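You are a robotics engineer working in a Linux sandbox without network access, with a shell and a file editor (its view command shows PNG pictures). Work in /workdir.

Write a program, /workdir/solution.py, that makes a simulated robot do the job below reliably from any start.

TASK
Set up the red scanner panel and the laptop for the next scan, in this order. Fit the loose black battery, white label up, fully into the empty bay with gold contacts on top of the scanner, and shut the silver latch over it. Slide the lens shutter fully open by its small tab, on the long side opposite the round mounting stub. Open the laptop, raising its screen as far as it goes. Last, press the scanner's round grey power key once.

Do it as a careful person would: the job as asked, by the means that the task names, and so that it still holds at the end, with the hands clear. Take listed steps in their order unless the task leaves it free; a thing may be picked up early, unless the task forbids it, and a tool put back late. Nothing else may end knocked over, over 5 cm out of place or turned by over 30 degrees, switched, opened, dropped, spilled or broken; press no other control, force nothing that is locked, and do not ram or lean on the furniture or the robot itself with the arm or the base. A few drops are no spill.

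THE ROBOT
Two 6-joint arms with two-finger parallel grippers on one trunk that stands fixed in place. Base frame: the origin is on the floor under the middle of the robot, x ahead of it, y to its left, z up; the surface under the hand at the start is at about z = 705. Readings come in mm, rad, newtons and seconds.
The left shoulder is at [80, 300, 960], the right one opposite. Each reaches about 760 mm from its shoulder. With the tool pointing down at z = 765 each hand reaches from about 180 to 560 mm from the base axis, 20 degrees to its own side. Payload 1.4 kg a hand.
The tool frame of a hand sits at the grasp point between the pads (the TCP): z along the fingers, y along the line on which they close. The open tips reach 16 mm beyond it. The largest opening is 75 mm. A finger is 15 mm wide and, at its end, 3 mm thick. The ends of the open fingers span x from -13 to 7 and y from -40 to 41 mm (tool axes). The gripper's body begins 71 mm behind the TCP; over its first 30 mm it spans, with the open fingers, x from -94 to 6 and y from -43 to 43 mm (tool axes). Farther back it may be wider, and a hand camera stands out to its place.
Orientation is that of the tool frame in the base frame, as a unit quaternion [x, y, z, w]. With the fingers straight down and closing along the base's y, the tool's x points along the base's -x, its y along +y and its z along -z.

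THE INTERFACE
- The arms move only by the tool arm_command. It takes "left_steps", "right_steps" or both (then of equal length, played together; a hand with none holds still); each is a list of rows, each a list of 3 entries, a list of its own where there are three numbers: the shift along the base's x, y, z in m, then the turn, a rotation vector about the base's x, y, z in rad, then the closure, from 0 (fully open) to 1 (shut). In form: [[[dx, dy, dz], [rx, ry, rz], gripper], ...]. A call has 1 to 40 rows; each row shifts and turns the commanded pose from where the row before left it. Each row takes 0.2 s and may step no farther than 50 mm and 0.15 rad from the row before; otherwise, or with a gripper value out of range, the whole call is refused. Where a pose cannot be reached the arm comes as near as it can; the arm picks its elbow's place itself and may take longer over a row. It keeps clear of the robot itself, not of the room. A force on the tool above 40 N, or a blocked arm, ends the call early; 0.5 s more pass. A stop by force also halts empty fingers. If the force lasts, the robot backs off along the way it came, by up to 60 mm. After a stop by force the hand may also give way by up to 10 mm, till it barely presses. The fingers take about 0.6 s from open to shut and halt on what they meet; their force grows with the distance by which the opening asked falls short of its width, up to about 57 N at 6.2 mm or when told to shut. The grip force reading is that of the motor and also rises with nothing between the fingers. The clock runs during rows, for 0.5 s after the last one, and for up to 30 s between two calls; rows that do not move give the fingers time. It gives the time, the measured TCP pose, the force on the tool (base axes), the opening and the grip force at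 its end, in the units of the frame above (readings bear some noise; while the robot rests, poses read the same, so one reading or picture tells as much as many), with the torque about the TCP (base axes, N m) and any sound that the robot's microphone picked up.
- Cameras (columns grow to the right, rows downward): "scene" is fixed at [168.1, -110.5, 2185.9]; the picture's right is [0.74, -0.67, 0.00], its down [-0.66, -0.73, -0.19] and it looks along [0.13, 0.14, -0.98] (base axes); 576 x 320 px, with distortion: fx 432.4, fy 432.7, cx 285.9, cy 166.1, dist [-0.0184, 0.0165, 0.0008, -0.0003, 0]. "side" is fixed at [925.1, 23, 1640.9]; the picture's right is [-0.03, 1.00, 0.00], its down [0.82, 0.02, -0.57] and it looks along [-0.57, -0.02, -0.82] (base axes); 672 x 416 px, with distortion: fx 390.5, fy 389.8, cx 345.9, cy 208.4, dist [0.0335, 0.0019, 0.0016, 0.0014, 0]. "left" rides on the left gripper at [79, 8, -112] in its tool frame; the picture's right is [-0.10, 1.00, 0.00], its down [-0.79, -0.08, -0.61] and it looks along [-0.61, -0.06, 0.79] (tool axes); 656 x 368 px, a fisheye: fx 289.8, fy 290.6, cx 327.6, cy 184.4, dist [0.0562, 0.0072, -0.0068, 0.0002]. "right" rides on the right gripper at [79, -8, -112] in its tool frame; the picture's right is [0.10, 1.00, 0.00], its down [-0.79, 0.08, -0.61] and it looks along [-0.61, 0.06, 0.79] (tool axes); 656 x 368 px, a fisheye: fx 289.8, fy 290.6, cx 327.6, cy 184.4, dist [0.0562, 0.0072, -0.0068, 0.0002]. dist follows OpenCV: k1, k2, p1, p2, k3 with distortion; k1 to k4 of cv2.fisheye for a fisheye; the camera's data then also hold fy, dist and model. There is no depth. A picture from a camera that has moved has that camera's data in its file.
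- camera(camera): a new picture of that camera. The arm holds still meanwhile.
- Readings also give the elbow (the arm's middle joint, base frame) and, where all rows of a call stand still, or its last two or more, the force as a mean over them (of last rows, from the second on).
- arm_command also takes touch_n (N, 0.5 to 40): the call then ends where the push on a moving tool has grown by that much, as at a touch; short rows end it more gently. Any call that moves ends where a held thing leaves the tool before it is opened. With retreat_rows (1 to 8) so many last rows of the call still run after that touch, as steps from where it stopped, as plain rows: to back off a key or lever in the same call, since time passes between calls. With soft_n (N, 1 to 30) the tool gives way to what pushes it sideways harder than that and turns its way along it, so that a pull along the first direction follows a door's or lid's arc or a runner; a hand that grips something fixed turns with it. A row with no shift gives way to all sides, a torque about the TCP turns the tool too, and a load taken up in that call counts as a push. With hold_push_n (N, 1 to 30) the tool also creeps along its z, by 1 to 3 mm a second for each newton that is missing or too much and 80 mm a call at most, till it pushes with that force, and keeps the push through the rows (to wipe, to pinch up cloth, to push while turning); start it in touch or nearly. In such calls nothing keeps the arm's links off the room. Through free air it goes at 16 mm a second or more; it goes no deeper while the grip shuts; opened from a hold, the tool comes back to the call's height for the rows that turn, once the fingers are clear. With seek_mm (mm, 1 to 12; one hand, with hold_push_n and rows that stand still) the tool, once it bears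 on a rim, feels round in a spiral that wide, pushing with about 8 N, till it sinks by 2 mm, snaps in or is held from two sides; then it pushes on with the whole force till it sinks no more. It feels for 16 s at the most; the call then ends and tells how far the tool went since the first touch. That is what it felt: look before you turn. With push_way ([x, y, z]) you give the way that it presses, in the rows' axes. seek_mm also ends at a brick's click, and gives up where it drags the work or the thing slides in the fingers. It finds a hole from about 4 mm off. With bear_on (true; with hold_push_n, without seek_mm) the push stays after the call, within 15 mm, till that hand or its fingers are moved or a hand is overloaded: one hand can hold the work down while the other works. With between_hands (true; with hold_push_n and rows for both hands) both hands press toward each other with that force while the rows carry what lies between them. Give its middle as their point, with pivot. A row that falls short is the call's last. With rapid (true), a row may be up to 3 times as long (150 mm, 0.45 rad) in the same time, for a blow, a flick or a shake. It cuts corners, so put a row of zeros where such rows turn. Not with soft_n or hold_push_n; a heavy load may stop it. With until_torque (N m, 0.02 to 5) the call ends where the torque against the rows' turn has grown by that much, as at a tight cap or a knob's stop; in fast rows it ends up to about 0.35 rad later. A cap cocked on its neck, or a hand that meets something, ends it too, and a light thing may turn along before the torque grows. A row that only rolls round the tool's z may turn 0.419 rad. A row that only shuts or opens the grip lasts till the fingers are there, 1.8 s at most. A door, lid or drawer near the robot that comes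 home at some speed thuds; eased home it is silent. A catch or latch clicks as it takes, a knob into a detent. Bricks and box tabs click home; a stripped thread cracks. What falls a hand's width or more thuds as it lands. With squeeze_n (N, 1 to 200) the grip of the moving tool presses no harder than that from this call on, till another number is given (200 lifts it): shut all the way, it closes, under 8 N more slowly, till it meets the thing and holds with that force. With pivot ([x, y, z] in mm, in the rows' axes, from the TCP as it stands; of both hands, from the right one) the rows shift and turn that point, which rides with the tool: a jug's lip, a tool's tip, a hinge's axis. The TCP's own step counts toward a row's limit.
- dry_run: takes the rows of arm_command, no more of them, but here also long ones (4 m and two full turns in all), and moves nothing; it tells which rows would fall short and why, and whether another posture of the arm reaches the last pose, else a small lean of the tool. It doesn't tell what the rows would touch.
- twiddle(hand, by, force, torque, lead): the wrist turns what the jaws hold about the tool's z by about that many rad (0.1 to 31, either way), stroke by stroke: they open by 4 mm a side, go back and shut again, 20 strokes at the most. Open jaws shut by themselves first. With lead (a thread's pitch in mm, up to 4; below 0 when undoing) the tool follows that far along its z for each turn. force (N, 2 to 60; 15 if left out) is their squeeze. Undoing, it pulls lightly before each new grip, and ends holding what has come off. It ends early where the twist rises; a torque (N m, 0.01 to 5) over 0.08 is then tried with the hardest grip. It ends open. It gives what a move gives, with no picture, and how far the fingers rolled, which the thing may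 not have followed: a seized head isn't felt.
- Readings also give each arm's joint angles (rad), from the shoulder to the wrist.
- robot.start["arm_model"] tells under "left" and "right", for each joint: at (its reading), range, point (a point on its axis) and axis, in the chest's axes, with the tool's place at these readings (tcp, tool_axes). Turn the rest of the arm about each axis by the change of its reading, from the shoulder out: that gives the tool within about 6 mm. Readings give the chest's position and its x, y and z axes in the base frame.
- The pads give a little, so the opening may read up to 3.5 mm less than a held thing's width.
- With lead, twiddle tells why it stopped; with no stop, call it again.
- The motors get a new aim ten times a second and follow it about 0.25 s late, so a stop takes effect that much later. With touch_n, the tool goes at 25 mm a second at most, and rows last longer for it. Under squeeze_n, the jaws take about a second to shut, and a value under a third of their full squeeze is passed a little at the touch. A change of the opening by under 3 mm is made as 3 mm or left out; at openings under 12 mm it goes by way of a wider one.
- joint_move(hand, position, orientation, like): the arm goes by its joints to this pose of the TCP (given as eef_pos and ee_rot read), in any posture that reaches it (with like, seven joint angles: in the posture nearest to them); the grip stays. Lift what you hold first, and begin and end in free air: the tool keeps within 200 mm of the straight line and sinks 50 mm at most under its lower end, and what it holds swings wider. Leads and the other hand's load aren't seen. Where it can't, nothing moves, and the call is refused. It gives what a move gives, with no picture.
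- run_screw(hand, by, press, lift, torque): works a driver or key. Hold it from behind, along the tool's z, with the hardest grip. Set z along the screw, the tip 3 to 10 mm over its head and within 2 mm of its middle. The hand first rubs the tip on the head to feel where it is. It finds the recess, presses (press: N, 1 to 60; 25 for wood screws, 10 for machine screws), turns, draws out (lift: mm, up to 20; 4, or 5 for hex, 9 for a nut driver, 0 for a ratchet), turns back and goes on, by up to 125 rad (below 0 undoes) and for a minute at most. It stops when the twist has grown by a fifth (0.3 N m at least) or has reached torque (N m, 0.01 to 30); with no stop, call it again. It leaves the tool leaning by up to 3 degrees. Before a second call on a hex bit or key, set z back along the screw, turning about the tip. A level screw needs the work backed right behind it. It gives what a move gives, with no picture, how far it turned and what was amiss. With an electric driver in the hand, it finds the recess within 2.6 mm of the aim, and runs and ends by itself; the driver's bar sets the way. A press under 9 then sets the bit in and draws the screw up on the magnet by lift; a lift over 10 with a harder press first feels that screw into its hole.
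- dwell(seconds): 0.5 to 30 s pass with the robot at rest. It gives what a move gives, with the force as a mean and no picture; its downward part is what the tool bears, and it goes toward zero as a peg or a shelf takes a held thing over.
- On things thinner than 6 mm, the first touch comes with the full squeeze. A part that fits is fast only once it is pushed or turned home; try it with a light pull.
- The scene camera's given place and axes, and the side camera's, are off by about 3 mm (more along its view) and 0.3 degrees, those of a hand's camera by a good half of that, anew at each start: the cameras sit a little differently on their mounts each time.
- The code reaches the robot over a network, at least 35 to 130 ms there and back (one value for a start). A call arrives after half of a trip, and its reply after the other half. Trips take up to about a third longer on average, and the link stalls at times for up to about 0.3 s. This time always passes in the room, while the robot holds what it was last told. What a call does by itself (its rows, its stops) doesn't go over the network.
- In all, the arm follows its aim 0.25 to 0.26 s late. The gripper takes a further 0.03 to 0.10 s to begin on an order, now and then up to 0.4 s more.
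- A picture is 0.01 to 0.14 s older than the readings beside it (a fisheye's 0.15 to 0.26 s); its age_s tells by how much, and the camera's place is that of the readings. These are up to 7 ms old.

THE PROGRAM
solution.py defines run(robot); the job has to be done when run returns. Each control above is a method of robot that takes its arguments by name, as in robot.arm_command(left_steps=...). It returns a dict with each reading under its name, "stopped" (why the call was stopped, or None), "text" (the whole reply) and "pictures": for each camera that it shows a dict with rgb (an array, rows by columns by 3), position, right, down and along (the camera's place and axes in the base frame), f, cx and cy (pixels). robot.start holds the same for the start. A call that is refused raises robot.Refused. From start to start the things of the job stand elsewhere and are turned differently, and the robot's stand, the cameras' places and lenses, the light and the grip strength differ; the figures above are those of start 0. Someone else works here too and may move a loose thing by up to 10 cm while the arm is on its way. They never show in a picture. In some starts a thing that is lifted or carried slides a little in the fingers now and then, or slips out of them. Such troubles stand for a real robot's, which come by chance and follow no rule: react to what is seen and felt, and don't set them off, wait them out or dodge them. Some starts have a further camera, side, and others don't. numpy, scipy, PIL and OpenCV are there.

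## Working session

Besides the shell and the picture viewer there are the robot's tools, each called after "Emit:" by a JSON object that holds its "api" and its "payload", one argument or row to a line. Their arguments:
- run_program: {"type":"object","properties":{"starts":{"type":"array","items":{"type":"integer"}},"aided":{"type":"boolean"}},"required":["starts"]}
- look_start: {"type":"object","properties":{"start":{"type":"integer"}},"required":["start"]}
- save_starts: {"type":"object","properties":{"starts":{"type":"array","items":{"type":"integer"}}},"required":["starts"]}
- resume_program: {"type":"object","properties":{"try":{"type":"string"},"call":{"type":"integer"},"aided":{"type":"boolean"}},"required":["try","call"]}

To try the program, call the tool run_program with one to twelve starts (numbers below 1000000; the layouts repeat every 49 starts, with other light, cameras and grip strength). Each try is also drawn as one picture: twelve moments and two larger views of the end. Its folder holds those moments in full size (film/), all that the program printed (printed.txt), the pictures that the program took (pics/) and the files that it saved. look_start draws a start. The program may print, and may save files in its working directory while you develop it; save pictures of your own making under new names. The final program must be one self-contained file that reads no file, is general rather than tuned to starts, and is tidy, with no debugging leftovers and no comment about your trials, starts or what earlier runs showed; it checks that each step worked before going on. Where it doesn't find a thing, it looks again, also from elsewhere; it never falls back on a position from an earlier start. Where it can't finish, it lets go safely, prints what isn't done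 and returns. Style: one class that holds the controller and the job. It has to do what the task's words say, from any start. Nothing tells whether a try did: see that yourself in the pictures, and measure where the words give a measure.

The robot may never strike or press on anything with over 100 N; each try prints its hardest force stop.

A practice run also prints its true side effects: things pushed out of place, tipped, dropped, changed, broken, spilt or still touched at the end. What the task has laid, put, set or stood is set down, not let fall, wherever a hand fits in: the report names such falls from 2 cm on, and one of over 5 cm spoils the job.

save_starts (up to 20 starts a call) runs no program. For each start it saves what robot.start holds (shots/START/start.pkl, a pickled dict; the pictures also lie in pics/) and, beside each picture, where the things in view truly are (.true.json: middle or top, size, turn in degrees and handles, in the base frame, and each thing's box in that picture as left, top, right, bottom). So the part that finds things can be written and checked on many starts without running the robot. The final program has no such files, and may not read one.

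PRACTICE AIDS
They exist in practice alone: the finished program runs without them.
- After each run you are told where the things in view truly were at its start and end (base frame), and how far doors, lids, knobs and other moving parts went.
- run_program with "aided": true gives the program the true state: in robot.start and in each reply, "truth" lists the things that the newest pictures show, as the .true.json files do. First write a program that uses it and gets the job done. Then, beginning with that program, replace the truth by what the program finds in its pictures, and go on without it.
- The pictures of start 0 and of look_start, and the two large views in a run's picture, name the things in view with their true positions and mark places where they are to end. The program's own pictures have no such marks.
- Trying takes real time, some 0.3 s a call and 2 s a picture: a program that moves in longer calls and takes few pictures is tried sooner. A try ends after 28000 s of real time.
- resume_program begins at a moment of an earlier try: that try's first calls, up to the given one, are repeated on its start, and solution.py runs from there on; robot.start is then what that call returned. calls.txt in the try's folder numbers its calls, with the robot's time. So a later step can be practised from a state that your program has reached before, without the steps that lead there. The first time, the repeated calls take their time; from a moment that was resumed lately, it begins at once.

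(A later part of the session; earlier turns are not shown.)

Emit:
{"api": "run_program", "payload": {
  "starts": [3,8,14,2,25,36]
}}

```text
start 3: the program ran to its end; ended at 307 s after 200 calls; force stops 1, the hardest at 40 N; side effects: none; picture: runs/019_start3/film.png
truly, at the start (base frame, mm): red scanner panel middle [323.0, -22.0, 755.0], turned 147.0 degrees; battery latch middle [304.0, -73.0, 811.0], turned to 90.0 degrees (shut 0.0, open 90.0); lens shutter middle [224.0, 57.0, 742.0], slid to 0.0 (shut 0.0, open 34.0); laptop lid middle [761.0, -210.0, 815.0], turned to 30.0 degrees (shut 0.0, open 110.0); scanner power key middle [422.0, 59.0, 775.0], slid to -0.0 (shut 0.0, open 2.0); battery pack middle [495.0, 141.0, 720.0], turned -135.0 degrees; scanner scan key middle [400.0, 25.0, 775.0], slid to -0.0 (shut 0.0, open 2.0); laptop enter key middle [709.0, -270.0, 738.0], slid to -0.0 (shut 0.0, open 2.0); laptop middle [765.0, -173.0, 725.0], turned -132.0 degrees; laptop space key middle [773.0, -143.0, 738.0], slid to -0.0 (shut 0.0, open 2.0)
truly, at the end (base frame, mm): red scanner panel middle [326.0, -11.0, 755.0], turned 146.0 degrees; battery latch middle [316.0, -106.0, 811.0], turned to 0.0 degrees (shut 0.0, open 90.0); lens shutter middle [210.0, 42.0, 742.0], slid to 34.0 (shut 0.0, open 34.0); laptop lid middle [915.0, -349.0, 848.0], turned to 130.0 degrees (shut 0.0, open 110.0); scanner power key middle [427.0, 69.0, 775.0], slid to -0.0 (shut 0.0, open 2.0)
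truly, parts that move: battery latch turns from 0 (shut) to 90 (open) degrees: 90 at the start, -0 to 90 on the way, 0 at the end; lens shutter slides from 0 (shut) to 34 (open) mm: 0 at the start, 0 to 34 on the way, 34 at the end; laptop lid turns from 0 (shut) to 110 (open) degrees: 30 at the start, 30 to 130 on the way, 130 at the end; scanner power key slides from 0 (shut) to 2 (open) mm: -0 at the start, -0 to 1.5 on the way, -0 at the end; scanner scan key slides from 0 (shut) to 2 (open) mm: -0 at the start, -0 to -0 on the way, -0 at the end; laptop enter key slides from 0 (shut) to 2 (open) mm: -0 at the start, -0 to -0 on the way, -0 at the end; laptop space key slides from 0 (shut) to 2 (open) mm: -0 at the start, -0 to -0 on the way, -0 at the end; laptop escape key slides from 0 (shut) to 2 (open) mm: -0 at the start, -0 to -0 on the way, -0 at the end

start 8: the program ran to its end; ended at 235 s after 166 calls; force stops 0; side effects: none; picture: runs/019_start8/film.png
truly, at the start (base frame, mm): red scanner panel middle [630.0, -183.0, 755.0], turned 77.0 degrees; battery latch middle [576.0, -183.0, 811.0], turned to 90.0 degrees (shut 0.0, open 90.0); lens shutter middle [670.0, -63.0, 742.0], slid to 0.0 (shut 0.0, open 34.0); laptop lid middle [410.0, 287.0, 815.0], turned to 30.0 degrees (shut 0.0, open 110.0); scanner power key middle [740.0, -248.0, 775.0], slid to -0.0 (shut 0.0, open 2.0); laptop space key middle [354.0, 248.0, 738.0], slid to -0.0 (shut 0.0, open 2.0); laptop middle [382.0, 264.0, 725.0], turned 3.0 degrees; laptop enter key middle [490.0, 292.0, 738.0], slid to -0.0 (shut 0.0, open 2.0); battery pack middle [350.0, -150.0, 720.0], turned 0.0 degrees; laptop power key middle [584.0, 384.0, 738.0], slid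 to -0.0 (shut 0.0, open 2.0); keyboard enter key middle [481.0, 575.0, 807.0], slid to -0.0 (shut 0.0, open 2.0); keyboard middle [407.0, 588.0, 798.0], turned 0.0 degrees; scanner scan key middle [701.0, -239.0, 775.0], slid to -0.0 (shut 0.0, open 2.0); computer mouse middle [651.0, 563.0, 802.0], turned 8.0 degrees; monitor middle [461.0, 769.0, 1022.0], turned -10.0 degrees
truly, at the end (base frame, mm): red scanner panel middle [629.0, -183.0, 755.0], turned 77.0 degrees; battery latch middle [537.0, -208.0, 811.0], turned to 0.0 degrees (shut 0.0, open 90.0); lens shutter middle [637.0, -56.0, 742.0], slid to 34.0 (shut 0.0, open 34.0); laptop lid middle [411.0, 270.0, 763.0], turned to 6.9 degrees (shut 0.0, open 110.0); scanner power key middle [740.0, -248.0, 775.0], slid to -0.0 (shut 0.0, open 2.0); keyboard middle [407.0, 588.0, 798.0], turned 0.0 degrees; monitor middle [461.0, 769.0, 1022.0], turned -10.0 degrees; keyboard enter key middle [481.0, 575.0, 807.0], slid to -0.0 (shut 0.0, open 2.0); laptop middle [382.0, 265.0, 725.0], turned 2.0 degrees
truly, parts that move: battery latch turns from 0 (shut) to 90 (open) degrees: 90 at the start, -0 to 90 on the way, 0 at the end; lens shutter slides from 0 (shut) to 34 (open) mm: 0 at the start, 0 to 34 on the way, 34 at the end; laptop lid turns from 0 (shut) to 110 (open) degrees: 30 at the start, 6.9 to 30 on the way, 6.9 at the end; scanner power key slides from 0 (shut) to 2 (open) mm: -0 at the start, -0 to -0 on the way, -0 at the end; laptop space key slides from 0 (shut) to 2 (open) mm: -0 at the start, -0 to -0 on the way, -0 at the end; laptop enter key slides from 0 (shut) to 2 (open) mm: -0 at the start, -0 to -0 on the way, -0 at the end; laptop power key slides from 0 (shut) to 2 (open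) mm: -0 at the start, -0 to -0 on the way, -0 at the end; keyboard enter key slides from 0 (shut) to 2 (open) mm: -0 at the start, -0 to -0 on the way, -0 at the end

start 14: the program ran to its end; ended at 229 s after 178 calls; force stops 0; side effects: none; picture: runs/019_start14/film.png
truly, at the start (base frame, mm): red scanner panel middle [427.0, 122.0, 755.0], turned -136.0 degrees; battery latch middle [472.0, 93.0, 811.0], turned to 90.0 degrees (shut 0.0, open 90.0); lens shutter middle [328.0, 44.0, 742.0], slid to 0.0 (shut 0.0, open 34.0); laptop lid middle [563.0, 549.0, 815.0], turned to 30.0 degrees (shut 0.0, open 110.0); scanner power key middle [371.0, 237.0, 775.0], slid to -0.0 (shut 0.0, open 2.0); scanner scan key middle [398.0, 209.0, 775.0], slid to -0.0 (shut 0.0, open 2.0); battery pack middle [212.0, 283.0, 720.0], turned -45.0 degrees; laptop space key middle [497.0, 561.0, 738.0], slid to -0.0 (shut 0.0, open 2.0); laptop middle [527.0, 553.0, 725.0], turned -42.0 degrees; laptop enter key middle [624.0, 496.0, 738.0], slid to -0.0 (shut 0.0, open 2.0); laptop escape key middle [475.0, 710.0, 738.0], slid to -0.0 (shut 0.0, open 2.0)
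truly, at the end (base frame, mm): red scanner panel middle [427.0, 122.0, 755.0], turned -136.0 degrees; battery latch middle [518.0, 92.0, 811.0], turned to 0.0 degrees (shut 0.0, open 90.0); lens shutter middle [351.0, 20.0, 742.0], slid to 34.0 (shut 0.0, open 34.0); laptop lid middle [702.0, 701.0, 848.0], turned to 129.9 degrees (shut 0.0, open 110.0); scanner power key middle [371.0, 237.0, 775.0], slid to -0.0 (shut 0.0, open 2.0); laptop space key middle [497.0, 562.0, 738.0], slid to -0.0 (shut 0.0, open 2.0); scanner scan key middle [398.0, 209.0, 775.0], slid to -0.0 (shut 0.0, open 2.0)
truly, parts that move: battery latch turns from 0 (shut) to 90 (open) degrees: 90 at the start, 0 to 90 on the way, 0 at the end; lens shutter slides from 0 (shut) to 34 (open) mm: 0 at the start, 0 to 34 on the way, 34 at the end; laptop lid turns from 0 (shut) to 110 (open) degrees: 30 at the start, 30 to 130 on the way, 129.9 at the end; scanner power key slides from 0 (shut) to 2 (open) mm: -0 at the start, -0 to 1.5 on the way, -0 at the end; scanner scan key slides from 0 (shut) to 2 (open) mm: -0 at the start, -0 to -0 on the way, -0 at the end; laptop space key slides from 0 (shut) to 2 (open) mm: -0 at the start, -0 to -0 on the way, -0 at the end; laptop enter key slides from 0 (shut) to 2 (open) mm: -0 at the start, -0 to -0 on the way, -0 at the end; laptop escape key slides from 0 (shut) to 2 (open) mm: -0 at the start, -0 to -0 on the way, -0 at the end

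start 2: the program ran to its end; ended at 632 s after 452 calls; force stops 1, the hardest at 40 N; side effects: none; picture: runs/019_start2/film.png
truly, at the start (base frame, mm): red scanner panel middle [351.0, -140.0, 755.0], turned 96.0 degrees; battery latch middle [300.0, -158.0, 811.0], turned to 90.0 degrees (shut 0.0, open 90.0); lens shutter middle [351.0, -14.0, 742.0], slid to 0.0 (shut 0.0, open 34.0); laptop lid middle [737.0, 190.0, 815.0], turned to 30.0 degrees (shut 0.0, open 110.0); scanner power key middle [477.0, -166.0, 775.0], slid to -0.0 (shut 0.0, open 2.0); scanner scan key middle [437.0, -171.0, 775.0], slid to -0.0 (shut 0.0, open 2.0); battery pack middle [300.0, 250.0, 720.0], turned -90.0 degrees; laptop space key middle [698.0, 246.0, 738.0], slid to -0.0 (shut 0.0, open 2.0); laptop middle [714.0, 218.0, 725.0], turned -87.0 degrees; laptop enter key middle [742.0, 110.0, 738.0], slid to -0.0 (shut 0.0, open 2.0)
truly, at the end (base frame, mm): red scanner panel middle [351.0, -140.0, 755.0], turned 96.0 degrees; battery latch middle [272.0, -194.0, 811.0], turned to 0.0 degrees (shut 0.0, open 90.0); lens shutter middle [317.0, -18.0, 742.0], slid to 34.0 (shut 0.0, open 34.0); laptop lid middle [936.0, 234.0, 848.0], turned to 130.0 degrees (shut 0.0, open 110.0); scanner power key middle [477.0, -166.0, 775.0], slid to -0.0 (shut 0.0, open 2.0); battery pack middle [252.0, -196.0, 789.0], turned 96.0 degrees
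truly, parts that move: battery latch turns from 0 (shut) to 90 (open) degrees: 90 at the start, -0 to 90 on the way, 0 at the end; lens shutter slides from 0 (shut) to 34 (open) mm: 0 at the start, 0 to 34 on the way, 34 at the end; laptop lid turns from 0 (shut) to 110 (open) degrees: 30 at the start, 28 to 130 on the way, 130 at the end; scanner power key slides from 0 (shut) to 2 (open) mm: -0 at the start, -0 to 1.5 on the way, -0 at the end; scanner scan key slides from 0 (shut) to 2 (open) mm: -0 at the start, -0 to -0 on the way, -0 at the end; laptop space key slides from 0 (shut) to 2 (open) mm: -0 at the start, -0 to -0 on the way, -0 at the end; laptop enter key slides from 0 (shut) to 2 (open) mm: -0 at the start, -0 to -0 on the way, -0 at the end; laptop escape key slides from 0 (shut) to 2 (open) mm: -0 at the start, -0 to -0 on the way, -0 at the end

start 25: the program ran to its end; ended at 400 s after 303 calls; force stops 5, the hardest at 40 N; side effects: none; picture: runs/019_start25/film.png
truly, at the start (base frame, mm): red scanner panel middle [349.0, -71.0, 755.0], turned 91.0 degrees; battery latch middle [297.0, -85.0, 811.0], turned to 90.0 degrees (shut 0.0, open 90.0); lens shutter middle [359.0, 54.0, 742.0], slid to 0.0 (shut 0.0, open 34.0); laptop lid middle [737.0, 140.0, 815.0], turned to 30.0 degrees (shut 0.0, open 110.0); scanner power key middle [472.0, -108.0, 775.0], slid to -0.0 (shut 0.0, open 2.0); battery pack middle [300.0, 200.0, 720.0], turned -90.0 degrees; scanner scan key middle [432.0, -109.0, 775.0], slid to -0.0 (shut 0.0, open 2.0); laptop space key middle [698.0, 196.0, 738.0], slid to -0.0 (shut 0.0, open 2.0); laptop middle [714.0, 168.0, 725.0], turned -87.0 degrees; laptop escape key middle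 [788.0, 316.0, 738.0], slid to -0.0 (shut 0.0, open 2.0); laptop cord middle [616.0, 431.0, 540.0]; laptop enter key middle [742.0, 60.0, 738.0], slid to -0.0 (shut 0.0, open 2.0)
truly, at the end (base frame, mm): red scanner panel middle [349.0, -72.0, 755.0], turned 91.0 degrees; battery latch middle [265.0, -118.0, 811.0], turned to 0.0 degrees (shut 0.0, open 90.0); lens shutter middle [325.0, 54.0, 742.0], slid to 33.9 (shut 0.0, open 34.0); laptop lid middle [939.0, 161.0, 848.0], turned to 130.0 degrees (shut 0.0, open 110.0); scanner power key middle [472.0, -108.0, 775.0], slid to -0.0 (shut 0.0, open 2.0); battery pack middle [245.0, -119.0, 789.0], turned 91.0 degrees
truly, parts that move: battery latch turns from 0 (shut) to 90 (open) degrees: 90 at the start, -0 to 90 on the way, 0 at the end; lens shutter slides from 0 (shut) to 34 (open) mm: 0 at the start, 0 to 34 on the way, 33.9 at the end; laptop lid turns from 0 (shut) to 110 (open) degrees: 30 at the start, 28.2 to 130 on the way, 130 at the end; scanner power key slides from 0 (shut) to 2 (open) mm: -0 at the start, -0 to 1.5 on the way, -0 at the end; scanner scan key slides from 0 (shut) to 2 (open) mm: -0 at the start, -0 to -0 on the way, -0 at the end; laptop space key slides from 0 (shut) to 2 (open) mm: -0 at the start, -0 to -0 on the way, -0 at the end; laptop escape key slides from 0 (shut) to 2 (open) mm: -0 at the start, -0 to -0 on the way, -0 at the end; laptop enter key slides from 0 (shut) to 2 (open) mm: -0 at the start, -0 to -0 on the way, -0 at the end

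start 36: the program ran to its end; ended at 198 s after 138 calls; force stops 0; side effects: none; picture: runs/019_start36/film.png
truly, at the start (base frame, mm): red scanner panel middle [603.0, -156.0, 755.0], turned 162.0 degrees; battery latch middle [598.0, -210.0, 811.0], turned to 90.0 degrees (shut 0.0, open 90.0); lens shutter middle [488.0, -105.0, 742.0], slid to 0.0 (shut 0.0, open 34.0); laptop lid middle [410.0, 287.0, 815.0], turned to 30.0 degrees (shut 0.0, open 110.0); scanner power key middle [678.0, -52.0, 775.0], slid to -0.0 (shut 0.0, open 2.0); laptop space key middle [354.0, 248.0, 738.0], slid to -0.0 (shut 0.0, open 2.0); laptop middle [382.0, 264.0, 725.0], turned 3.0 degrees; laptop enter key middle [490.0, 292.0, 738.0], slid to -0.0 (shut 0.0, open 2.0); battery pack middle [350.0, -150.0, 720.0], turned 0.0 degrees; laptop power key middle [584.0, 384.0, 738.0], slid to -0.0 (shut 0.0, open 2.0); keyboard enter key middle [481.0, 575.0, 807.0], slid to -0.0 (shut 0.0, open 2.0); keyboard middle [407.0, 588.0, 798.0], turned 0.0 degrees; scanner scan key middle [666.0, -90.0, 775.0], slid to -0.0 (shut 0.0, open 2.0); computer mouse middle [651.0, 563.0, 802.0], turned 8.0 degrees; monitor middle [461.0, 769.0, 1022.0], turned -10.0 degrees
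truly, at the end (base frame, mm): red scanner panel middle [608.0, -160.0, 754.0], turned 163.0 degrees; battery latch middle [628.0, -256.0, 807.0], turned to -0.0 degrees (shut 0.0, open 90.0); lens shutter middle [481.0, -144.0, 745.0], slid to 34.0 (shut 0.0, open 34.0); laptop lid middle [410.0, 287.0, 815.0], turned to 30.0 degrees (shut 0.0, open 110.0); scanner power key middle [681.0, -55.0, 776.0], slid to -0.0 (shut 0.0, open 2.0); monitor middle [461.0, 769.0, 1022.0], turned -10.0 degrees; keyboard middle [407.0, 588.0, 798.0], turned 0.0 degrees; keyboard enter key middle [481.0, 575.0, 807.0], slid to -0.0 (shut 0.0, open 2.0)
truly, parts that move: battery latch turns from 0 (shut) to 90 (open) degrees: 90 at the start, 0 to 90 on the way, -0 at the end; lens shutter slides from 0 (shut) to 34 (open) mm: 0 at the start, 0 to 34 on the way, 34 at the end; laptop lid turns from 0 (shut) to 110 (open) degrees: 30 at the start, 30 to 30 on the way, 30 at the end; scanner power key slides from 0 (shut) to 2 (open) mm: -0 at the start, -0 to -0 on the way, -0 at the end; laptop space key slides from 0 (shut) to 2 (open) mm: -0 at the start, -0 to -0 on the way, -0 at the end; laptop enter key slides from 0 (shut) to 2 (open) mm: -0 at the start, -0 to -0 on the way, -0 at the end; laptop power key slides from 0 (shut) to 2 (open) mm: -0 at the start, -0 to -0 on the way, -0 at the end; keyboard enter key slides from 0 (shut) to 2 (open) mm: -0 at the start, -0 to -0 on the way, -0 at the end
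```

```bash
cd /workdir; cat > tools/lg <<'EOF'
#!/bin/bash
# short log of runs: lg 019_start3 ...
for r in "$@"; do /workdir/tools/pr $r ${W:-170} | grep -v "^push\|  see .*True$\|in bay\|^key\|^       laptop\|detect scene .* True\|HEARD\|^DONE find"; done
EOF
chmod +x tools/lg; tools/lg 019_start3 019_start8 019_start36 019_start14
```

```text
/workdir/runs/019_start36
  see 1 side ('laptop',) 0.55 31 False
pick right pitch -20 [ 0.  0. 29.] battery at [ 3.513e+02 -1.512e+02  7.050e+02 -0.000e+00  0.000e+00  2.000e-01]
  see 6 right ('scanner',) 1.00 13 False
  see 7 right ('scanner',) 0.00 0 False
  see 8 right ('scanner',) 0.00 0 False
  see 11 right ('scanner',) 0.55 28 False
DONE fit the battery t62
latch 66 t93
latch 92 t119
DONE shut the latch t119
shutter 31.0 t148
shutter 30.5 t168
shutter 30.5 t194
Not done: open the shutter, open the laptop, press the power key
/workdir/runs/019_start8
  detect scene laptop False
  detect side laptop True
  see 3 scene ('laptop',) 0.00 0 False
pick right pitch 0 [ 0.  0. 28.] battery at [ 3.499e+02 -1.495e+02  7.051e+02 -0.000e+00  0.000e+00  2.000e-01]
DONE fit the battery t64
latch 90 t97
DONE shut the latch t97
  see 20 left ('scanner',) 0.00 0 False
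  detect left scanner False
shutter 35.0 t144
DONE open the shutter t144
  see 24 scene ('laptop',) 0.00 0 False
  scan lid False 0.00 0 value 30.0
  see 27 scene ('laptop',) 0.00 0 False
  scan lid False 0.00 0 value 30.0
  !! left 159.3 stopped in row 38 (left hand): the arm was blocked (forearm on something outside); the commanded pose is now the measured one 
  !! left 161.2 stopped in row 7 (left hand): the arm was blocked (forearm on something outside); the commanded pose is now the measured one 
  !! left 162.9 stopped in row 6 (left hand): the arm was blocked (forearm on something outside); the commanded pose is now the measured one 
Mishap: the left arm finds no free way
  see 29 scene ('laptop',) 0.00 0 False
  see 32 scene ('laptop',) 0.00 0 False
  see 32 side ('laptop',) 0.71 20 False
  see 32 scene ('laptop',) 0.00 0 False
  detect scene laptop False
  see 32 side ('laptop',) 0.71 20 False
  detect side laptop True
  scan lid False 0.29 4 value 25.0
  see 35 scene ('laptop',) 0.00 0 False
  see 35 side ('laptop',) 0.59 26 False
  see 35 scene ('laptop',) 0.00 0 False
  detect scene laptop False
  see 35 side ('laptop',) 0.59 26 False
  detect side laptop True
  scan lid False 0.00 0 value 25.0
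  see 38 scene ('laptop',) 0.00 0 False
  see 38 side ('laptop',) 0.74 23 False
  see 38 scene ('laptop',) 0.00 0 False
  detect scene laptop False
  see 38 side ('laptop',) 0.74 23 False
  detect side laptop True
  scan lid False 0.23 3 value 25.0
  see 41 scene ('laptop',) 0.00 0 False
  see 41 side ('laptop',) 0.61 27 False
  see 41 scene ('laptop',) 0.00 0 False
  detect scene laptop False
  see 41 side ('laptop',) 0.61 27 False
  detect side laptop False
Mishap: the laptop is not to be seen
  see 43 scene ('laptop',) 0.00 0 False
  see 46 scene ('laptop',) 0.00 0 False
  see 46 side ('laptop',) 0.72 21 False
  see 46 scene ('laptop',) 0.00 0 False
  detect scene laptop False
  see 46 side ('laptop',) 0.72 21 False
  detect side laptop True
  scan lid False 0.31 4 value 25.0
  see 49 scene ('laptop',) 0.00 0 False
  see 49 side ('laptop',) 0.61 27 False
  see 49 scene ('laptop',) 0.00 0 False
  detect scene laptop False
  see 49 side ('laptop',) 0.61 27 False
  detect side laptop True
  scan lid False 0.00 0 value 25.0
  see 52 scene ('laptop',) 0.00 0 False
  see 52 side ('laptop',) 0.67 20 False
  see 52 scene ('laptop',) 0.00 0 False
  detect scene laptop False
  see 52 side ('laptop',) 0.67 20 False
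  detect side laptop True
  scan lid False 0.23 3 value 25.0
  see 55 scene ('laptop',) 0.00 0 False
  see 55 side ('laptop',) 0.61 27 False
  see 55 scene ('laptop',) 0.00 0 False
  detect scene laptop False
  see 55 side ('laptop',) 0.61 27 False
  detect side laptop False
Mishap: the laptop is not to be seen
  see 57 scene ('laptop',) 0.00 0 False
Not done: open the laptop, press the power key
/workdir/runs/019_start36
  see 1 side ('laptop',) 0.55 31 False
pick right pitch -20 [ 0.  0. 29.] battery at [ 3.513e+02 -1.512e+02  7.050e+02 -0.000e+00  0.000e+00  2.000e-01]
  see 6 right ('scanner',) 1.00 13 False
  see 7 right ('scanner',) 0.00 0 False
  see 8 right ('scanner',) 0.00 0 False
  see 11 right ('scanner',) 0.55 28 False
DONE fit the battery t62
latch 66 t93
latch 92 t119
DONE shut the latch t119
shutter 31.0 t148
shutter 30.5 t168
shutter 30.5 t194
Not done: open the shutter, open the laptop, press the power key
/workdir/runs/019_start14
pick left pitch -20 [ 0. 10. 29.] battery at [209.7 280.8 705.   -0.    0.  -44.8]
set down at [ 44.4 -91.8  71.4   0.    0.   -0. ]
pick left pitch 20 [ 0.  0. 29.] battery at [ 3.302e+02  1.542e+02  7.759e+02  4.000e-01 -2.000e-01 -1.358e+02]
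DONE fit the battery t72
latch 92 t102
DONE shut the latch t102
shutter 35.0 t132
DONE open the shutter t132
  scan lid True 1.00 62 value 30.0
lid 30.0 laptop [528.7 557.8 704.7  -0.    0.  -42.3] t135
stroke left [ 30. 108.] [  60.  -242.    -6.3   10.8  101.1  144.6] t135
lid by tip 108.7 t175
  see 30 side ('laptop',) 0.75 50 False
  scan lid True 0.87 53 value 108.6
lid 108.6 laptop [528.5 558.6 704.3  -0.    0.  -42.3] t180
stroke left [109. 133.] [-180.  -170.    -4.4  -11.1   -9.9 -176.5] t180
lid by tip 131.7 t205
  see 35 side ('laptop',) 0.75 50 False
  scan lid True 1.00 61 value 128.5
lid 128.5 laptop [529.7 561.4 704.4  -0.    0.  -42.5] t210
DONE open the laptop t210
display [-0.    0.    0.08] t225
DONE press the power key t225
All is done.
```

```bash
cd /workdir; tools/lg 019_start2 019_start25
```

```text
/workdir/runs/019_start25
  see 1 side ('laptop',) 1.00 8 False
  see 3 side ('laptop',) 1.00 8 False
  see 4 left ('scanner',) 0.00 0 False
pick left pitch 10 [ 0.  0. 29.] battery at [300.4 198.3 705.    0.   -0.  -94.5]
DONE fit the battery t48
latch 92 t85
DONE shut the latch t85
shutter 36.5 t113
DONE open the shutter t113
  see 21 side ('laptop',) 1.00 8 False
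  scan lid True 1.00 63 value 30.1
lid 30.1 laptop [715.3 167.8 705.2   0.   -0.  -87.4] t116
plan_drag 3.0s
drag laptop left hold [ -80.  -218.4  169.7   10.9 -144.4  -83.1] way [ 0.34 -0.94  0.  ] to [ 28.6 -52.5   0.    0.    0.   17.2] t116
  see 22 left ('screen',) 0.00 0 False
  see 25 scene ('laptop',) 0.00 0 False
  scan lid True 1.00 64 value 28.9
dragged [ 19.5 -57.3   0.1  -0.    0.   14.3]; from home [ 19.5 -57.3   0.1  -0.    0.   14.3] t156
stroke left [29. 98.] [-120.  -242.    -6.1    4.3 -103.8 -145.4] t156
  see 27 scene ('laptop',) 0.92 11 False
lid by tip 97.8 t195
  scan lid True 0.85 52 value 94.9
lid 94.9 laptop [658.  147.7 704.8   0.    0.  -74.6] t200
stroke left [ 95. 133.] [-180.  -135.    -4.1   -5.1   -4.5   -0.6] t200
lid by tip 128.8 t222
  scan lid True 0.87 53 value 128.3
lid 128.3 laptop [661.5 152.2 704.7   0.    0.  -76. ] t227
plan_drag 0.2s
drag laptop left hold [ -87.5 -300.    26.8   12.9  146.9   93.6] way [0. 1. 0.] to [ 3.2 39.8  0.   0.   0.  -9.3] t227
  !! left 241.7 stopped in row 2 (left hand): the force on the tool passed its limit at 40 N (the readings are from after the stop); the commanded pose is now the measure
  scan lid True 0.92 55 value 128.8
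dragged [-1.1  0.7 -0.2 -0.   0.  -0.3]; from home [  9.6 -48.6  -0.8  -0.    0.   11.2] t248
plan_drag 0.2s
drag laptop left hold [ -87.5 -300.    26.8   12.9  146.9   93.6] way [0. 1. 0.] to [ 3.2 39.8  0.   0.   0.  -9.3] t248
  !! left 264.8 stopped in row 4 (left hand): the force on the tool passed its limit at 40 N (the readings are from after the stop); the commanded pose is now the measure
  scan lid True 0.90 56 value 128.8
dragged [-2.1  7.  -0.   0.   0.  -1.6]; from home [  6.1 -42.5  -1.    0.    0.    9.5] t271
plan_drag 0.2s
drag laptop left hold [ -87.5 -300.    26.8   12.9  146.9   93.6] way [0. 1. 0.] to [ 3.2 39.8  0.   0.   0.  -9.3] t271
  !! left 289.3 stopped in row 3 (left hand): the force on the tool passed its limit at 40 N (the readings are from after the stop); the commanded pose is now the measure
  scan lid True 1.00 61 value 129.3
dragged [-0.8  5.6  0.1  0.  -0.  -0.9]; from home [  4.3 -37.4  -1.1   0.    0.    8.6] t295
plan_drag 0.2s
drag laptop left hold [ -87.5 -300.    26.8   12.9  146.9   93.6] way [0. 1. 0.] to [ 3.2 39.8  0.   0.   0.  -9.3] t295
  !! left 312.6 stopped in row 3 (left hand): the force on the tool passed its limit at 40 N (the readings are from after the stop); the commanded pose is now the measure
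  scan lid True 1.00 61 value 129.3
dragged [-0.8  4.4  0.1 -0.  -0.  -0.7]; from home [  2.8 -33.4  -1.2   0.    0.    7.8] t319
plan_drag 0.2s
drag laptop left hold [ -87.5 -300.    26.8   12.9  146.9   93.6] way [0. 1. 0.] to [ 3.2 39.8  0.   0.   0.  -9.3] t319
  !! left 336.7 stopped in row 3 (left hand): the force on the tool passed its limit at 40 N (the readings are from after the stop); the commanded pose is now the measure
  scan lid True 1.00 61 value 129.5
dragged [-0.9 10.   0.2  0.  -0.  -1.6]; from home [  0.5 -23.8  -1.2   0.    0.    6.2] t343
plan_drag 0.2s
drag laptop left hold [ -87.5 -300.    26.8   12.9  146.9   93.6] way [0. 1. 0.] to [ 0.8 20.   0.   0.   0.  -4.6] t343
  scan lid True 0.97 58 value 129.5
dragged [-2.2 17.7  0.2 -0.   0.  -3.3]; from home [-3.6 -6.6 -1.1  0.   0.   2.9] t372
DONE open the laptop t372
display [0.09 0.11 0.27] t396
DONE press the power key t396
All is done.
/workdir/runs/019_start25
  see 1 side ('laptop',) 1.00 8 False
  see 3 side ('laptop',) 1.00 8 False
  see 4 left ('scanner',) 0.00 0 False
pick left pitch 10 [ 0.  0. 29.] battery at [300.4 198.3 705.    0.   -0.  -94.5]
DONE fit the battery t48
latch 92 t85
DONE shut the latch t85
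shutter 36.5 t113
DONE open the shutter t113
  see 21 side ('laptop',) 1.00 8 False
  scan lid True 1.00 63 value 30.1
lid 30.1 laptop [715.3 167.8 705.2   0.   -0.  -87.4] t116
plan_drag 3.0s
drag laptop left hold [ -80.  -218.4  169.7   10.9 -144.4  -83.1] way [ 0.34 -0.94  0.  ] to [ 28.6 -52.5   0.    0.    0.   17.2] t116
  see 22 left ('screen',) 0.00 0 False
  see 25 scene ('laptop',) 0.00 0 False
  scan lid True 1.00 64 value 28.9
dragged [ 19.5 -57.3   0.1  -0.    0.   14.3]; from home [ 19.5 -57.3   0.1  -0.    0.   14.3] t156
stroke left [29. 98.] [-120.  -242.    -6.1    4.3 -103.8 -145.4] t156
  see 27 scene ('laptop',) 0.92 11 False
lid by tip 97.8 t195
  scan lid True 0.85 52 value 94.9
lid 94.9 laptop [658.  147.7 704.8   0.    0.  -74.6] t200
stroke left [ 95. 133.] [-180.  -135.    -4.1   -5.1   -4.5   -0.6] t200
lid by tip 128.8 t222
  scan lid True 0.87 53 value 128.3
lid 128.3 laptop [661.5 152.2 704.7   0.    0.  -76. ] t227
plan_drag 0.2s
drag laptop left hold [ -87.5 -300.    26.8   12.9  146.9   93.6] way [0. 1. 0.] to [ 3.2 39.8  0.   0.   0.  -9.3] t227
  !! left 241.7 stopped in row 2 (left hand): the force on the tool passed its limit at 40 N (the readings are from after the stop); the commanded pose is now the measure
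  scan lid True 0.92 55 value 128.8
dragged [-1.1  0.7 -0.2 -0.   0.  -0.3]; from home [  9.6 -48.6  -0.8  -0.    0.   11.2] t248
plan_drag 0.2s
drag laptop left hold [ -87.5 -300.    26.8   12.9  146.9   93.6] way [0. 1. 0.] to [ 3.2 39.8  0.   0.   0.  -9.3] t248
  !! left 264.8 stopped in row 4 (left hand): the force on the tool passed its limit at 40 N (the readings are from after the stop); the commanded pose is now the measure
  scan lid True 0.90 56 value 128.8
dragged [-2.1  7.  -0.   0.   0.  -1.6]; from home [  6.1 -42.5  -1.    0.    0.    9.5] t271
plan_drag 0.2s
drag laptop left hold [ -87.5 -300.    26.8   12.9  146.9   93.6] way [0. 1. 0.] to [ 3.2 39.8  0.   0.   0.  -9.3] t271
  !! left 289.3 stopped in row 3 (left hand): the force on the tool passed its limit at 40 N (the readings are from after the stop); the commanded pose is now the measure
  scan lid True 1.00 61 value 129.3
dragged [-0.8  5.6  0.1  0.  -0.  -0.9]; from home [  4.3 -37.4  -1.1   0.    0.    8.6] t295
plan_drag 0.2s
drag laptop left hold [ -87.5 -300.    26.8   12.9  146.9   93.6] way [0. 1. 0.] to [ 3.2 39.8  0.   0.   0.  -9.3] t295
  !! left 312.6 stopped in row 3 (left hand): the force on the tool passed its limit at 40 N (the readings are from after the stop); the commanded pose is now the measure
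  scan lid True 1.00 61 value 129.3
dragged [-0.8  4.4  0.1 -0.  -0.  -0.7]; from home [  2.8 -33.4  -1.2   0.    0.    7.8] t319
plan_drag 0.2s
drag laptop left hold [ -87.5 -300.    26.8   12.9  146.9   93.6] way [0. 1. 0.] to [ 3.2 39.8  0.   0.   0.  -9.3] t319
  !! left 336.7 stopped in row 3 (left hand): the force on the tool passed its limit at 40 N (the readings are from after the stop); the commanded pose is now the measure
  scan lid True 1.00 61 value 129.5
dragged [-0.9 10.   0.2  0.  -0.  -1.6]; from home [  0.5 -23.8  -1.2   0.    0.    6.2] t343
plan_drag 0.2s
drag laptop left hold [ -87.5 -300.    26.8   12.9  146.9   93.6] way [0. 1. 0.] to [ 0.8 20.   0.   0.   0.  -4.6] t343
  scan lid True 0.97 58 value 129.5
dragged [-2.2 17.7  0.2 -0.   0.  -3.3]; from home [-3.6 -6.6 -1.1  0.   0.   2.9] t372
DONE open the laptop t372
display [0.09 0.11 0.27] t396
DONE press the power key t396
All is done.
```

```bash
cd /workdir; cat > tools/pr <<'EOF'
#!/bin/bash
# prints a run's log without blank lines; default: the newest run
d=${1:+/workdir/runs/$1}; d=${d:-$(ls -dt /workdir/runs/* | head -1)}; echo $d; grep -v '^$' $d/printed.txt | cut -c1-${2:-200}
EOF
W=140 tools/lg 019_start3 019_start2 | grep -v "side ('laptop"
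```

```text
/workdir/runs/019_start3
  see 4 left ('scanner',) 0.57 8 False
pick left pitch 10 [ 0.  0. 29.] battery at [ 496.8  137.5  705.    -0.     0.  -134.6]
DONE fit the battery t47
latch 90 t81
DONE shut the latch t81
plan_drag 37.4s
drag scanner right hold [ -8.7 171.6  51.3 144.5 -52.6  59.8] way [ 0.26 -0.97  0.  ] to [  9.1 -38.9   0.    0.    0.   -3.6] t81
  !! right 131.9 stopped in row 3 (right hand): the force on the tool passed its limit at 40 N (the readings are from after the stop); the c
dragged [  1.7 -15.2   0.   -0.   -0.   -1.1]; from home [  1.7 -15.2   0.   -0.   -0.   -1.1] t138
shutter 35.5 t172
DONE open the shutter t172
  scan lid True 1.00 62 value 30.2
lid 30.2 laptop [ 765.7 -175.5  704.8   -0.     0.  -132.4] t176
stroke right [ 30. 128.] [ 180.  -210.    -6.1    3.3 -102.4 -146.8] t176
  !! right 196.5 stopped in row 3 (right hand): the arm was blocked (hand on something outside); the commanded pose is now the measured one 
lid by tip 31.0 t197
  scan lid True 1.00 63 value 33.0
lid 33.0 laptop [ 764.8 -176.2  704.9   -0.     0.  -132.5] t202
stroke right [ 33. 119.] [ 180.  -242.    -7.   -66.1  -21.9    9.5] t202
lid by tip 118.7 t248
  scan lid True 0.97 62 value 118.7
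lid 118.7 laptop [ 765.5 -174.6  703.6   -0.     0.  -132.5] t254
stroke right [119. 133.] [ 180.  -170.    -4.3   -3.6  -29.1  176.8] t254
lid by tip 131.2 t276
  scan lid True 0.98 59 value 129.1
lid 129.1 laptop [ 765.8 -176.5  703.5   -0.     0.  -131.8] t280
DONE open the laptop t280
display [0.11 0.15 0.28] t303
DONE press the power key t303
All is done.
/workdir/runs/019_start2
  see 4 left ('scanner',) 0.00 0 False
pick left pitch 0 [ 0.  0. 28.] battery at [299.6 245.4 705.   -0.    0.  -90. ]
set down at [ 77.4 -26.1  70.9  -0.    0.   45. ]
pick right pitch 0 [ 0.  0. 28.] battery at [ 3.711e+02 -6.540e+01  7.743e+02 -4.000e-01  3.000e-01  1.415e+02]
DONE fit the battery t87
latch 92 t120
DONE shut the latch t120
shutter 35.0 t154
DONE open the shutter t154
  scan lid True 1.00 62 value 30.2
lid 30.2 laptop [722.4 219.3 707.3  -0.   -0.  -87.4] t157
plan_drag 3.5s
drag laptop left hold [-160.  -218.2  170.1 -117.    18.   -31.4] way [-0.34 -0.94  0.  ] to [-10.5 -58.8   0.    0.    0.   19.7] t157
  see 27 left ('screen',) 0.00 0 False
  scan lid True 1.00 64 value 28.2
dragged [-12.1 -58.7  -0.7   0.    0.   16. ]; from home [-12.1 -58.7  -0.7   0.    0.   16. ] t205
stroke left [28. 98.] [ -60.  -242.    -6.1    2.  -105.1 -145.3] t205
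lid by tip 98.5 t245
  scan lid True 0.84 51 value 97.3
lid 97.3 laptop [657.  226.6 704.9   0.   -0.  -71.4] t251
stroke left [ 97. 133.] [-180.  -135.    -3.7   -2.7   -1.4   -0.2] t251
lid by tip 130.6 t276
  scan lid True 1.00 61 value 129.2
lid 129.2 laptop [659.  229.7 704.5   0.   -0.  -72.3] t282
plan_drag 0.2s
drag laptop left hold [ -82.5 -299.9   26.8   12.9 -146.9  -93.6] way [0.26 0.97 0.  ] to [19.  56.9  0.   0.   0.  -6.9] t282
  !! left 304.3 stopped in row 3 (left hand): the force on the tool passed its limit at 40 N (the readings are from after the stop); the com
  scan lid True 0.97 59 value 129.5
dragged [ 1.5 14.5 -0.3  0.  -0.  -1.1]; from home [-18.8 -41.1  -3.1   0.    0.   14.1] t310
plan_drag 0.2s
drag laptop left hold [-177.3 -299.8   26.8 -112.    30.   -19.1] way [0.26 0.97 0.  ] to [ 14.8  37.1   0.    0.    0.  -13.6] t310
  scan lid True 0.98 60 value 129.8
dragged [  4.1  41.3   0.3   0.    0.  -10.6]; from home [-25.   -0.   -3.    0.    0.    3.4] t344
plan_drag 0.2s
drag laptop left hold [-219.3 -269.3   26.8 -106.5   49.7  -31.6] way [0.97 0.26 0.  ] to [19.1  5.8  0.   0.   0.   4. ] t344
  scan lid True 1.00 61 value 129.6
dragged [-0.1 -0.2  0.   0.   0.   0.1]; from home [-24.9   0.1  -3.1   0.    0.    3.4] t370
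plan_drag 0.2s
drag laptop left hold [-219.3 -269.3   26.8 -106.5   49.7  -31.6] way [0.97 0.26 0.  ] to [19.1  5.8  0.   0.   0.   4. ] t370
  scan lid True 0.98 60 value 129.5
dragged [-0.  0.  0.  0. -0.  0.]; from home [-24.9   0.3  -3.1   0.    0.    3.4] t395
plan_drag 0.2s
drag laptop left hold [-219.3 -269.3   26.8 -106.5   49.7  -31.6] way [0.97 0.26 0.  ] to [19.1  5.8  0.   0.   0.   4. ] t395
  scan lid True 1.00 61 value 129.8
dragged [-0.1 -0.1  0.   0.   0.   0. ]; from home [-24.9   0.4  -3.2   0.    0.    3.4] t420
plan_drag 0.2s
drag laptop left hold [-219.3 -269.3   26.8 -106.5   49.7  -31.6] way [0.97 0.26 0.  ] to [19.1  5.8  0.   0.   0.   4. ] t420
  scan lid True 1.00 61 value 129.6
dragged [-0.  0.  0. -0. -0.  0.]; from home [-24.9   0.4  -3.3   0.    0.    3.4] t446
DONE open the laptop t446
display [-0.   -0.    0.01] t466
display [-0.    0.    0.01] t467
display [-0.    0.    0.01] t469
plan_drag 0.2s
drag laptop left hold [-219.3 -269.3   26.8 -106.5   49.7  -31.6] way [0.97 0.26 0.  ] to [19.1  5.8  0.   0.   0.   4. ] t469
  scan lid True 1.00 61 value 129.5
dragged [-0.1 -0.   0.  -0.   0.   0.1]; from home [-25.    0.7  -3.2   0.    0.    3.4] t499
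plan_drag 0.2s
drag laptop left hold [-219.3 -269.3   26.8 -106.5   49.7  -31.6] way [0.97 0.26 0.  ] to [19.1  5.8  0.   0.   0.   4. ] t499
  scan lid True 0.98 60 value 129.6
dragged [-0.  -0.1  0.   0.  -0.   0. ]; from home [-24.9   0.7  -3.2   0.    0.    3.4] t524
plan_drag 0.2s
drag laptop left hold [-219.3 -269.3   26.8 -106.5   49.7  -31.6] way [0.97 0.26 0.  ] to [19.1  5.8  0.   0.   0.   4. ] t524
  scan lid True 1.00 61 value 129.6
dragged [-0.  0.  0. -0.  0.  0.]; from home [-24.9   0.8  -3.3   0.    0.    3.4] t550
plan_drag 0.2s
drag laptop left hold [-219.3 -269.3   26.8 -106.5   49.7  -31.6] way [0.97 0.26 0.  ] to [19.1  5.8  0.   0.   0.   4. ] t550
  scan lid True 1.00 61 value 129.7
dragged [-0.  -0.1  0.1 -0.   0.   0. ]; from home [-25.    0.8  -3.3   0.    0.    3.4] t575
plan_drag 0.2s
drag laptop left hold [-219.3 -269.3   26.8 -106.5   49.7  -31.6] way [0.97 0.26 0.  ] to [19.1  5.8  0.   0.   0.   4. ] t575
  scan lid True 0.97 59 value 129.6
dragged [ 0.   0.   0.1  0.  -0.   0. ]; from home [-25.    0.9  -3.3   0.    0.    3.4] t602
plan_drag 0.2s
drag laptop left hold [-219.3 -269.3   26.8 -106.5   49.7  -31.6] way [0.97 0.26 0.  ] to [19.1  5.8  0.   0.   0.   4. ] t602
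  scan lid True 1.00 61 value 129.4
dragged [-0.   0.   0.1 -0.   0.   0. ]; from home [-25.    1.   -3.3   0.    0.    3.4] t627
Not done: press the power key
```

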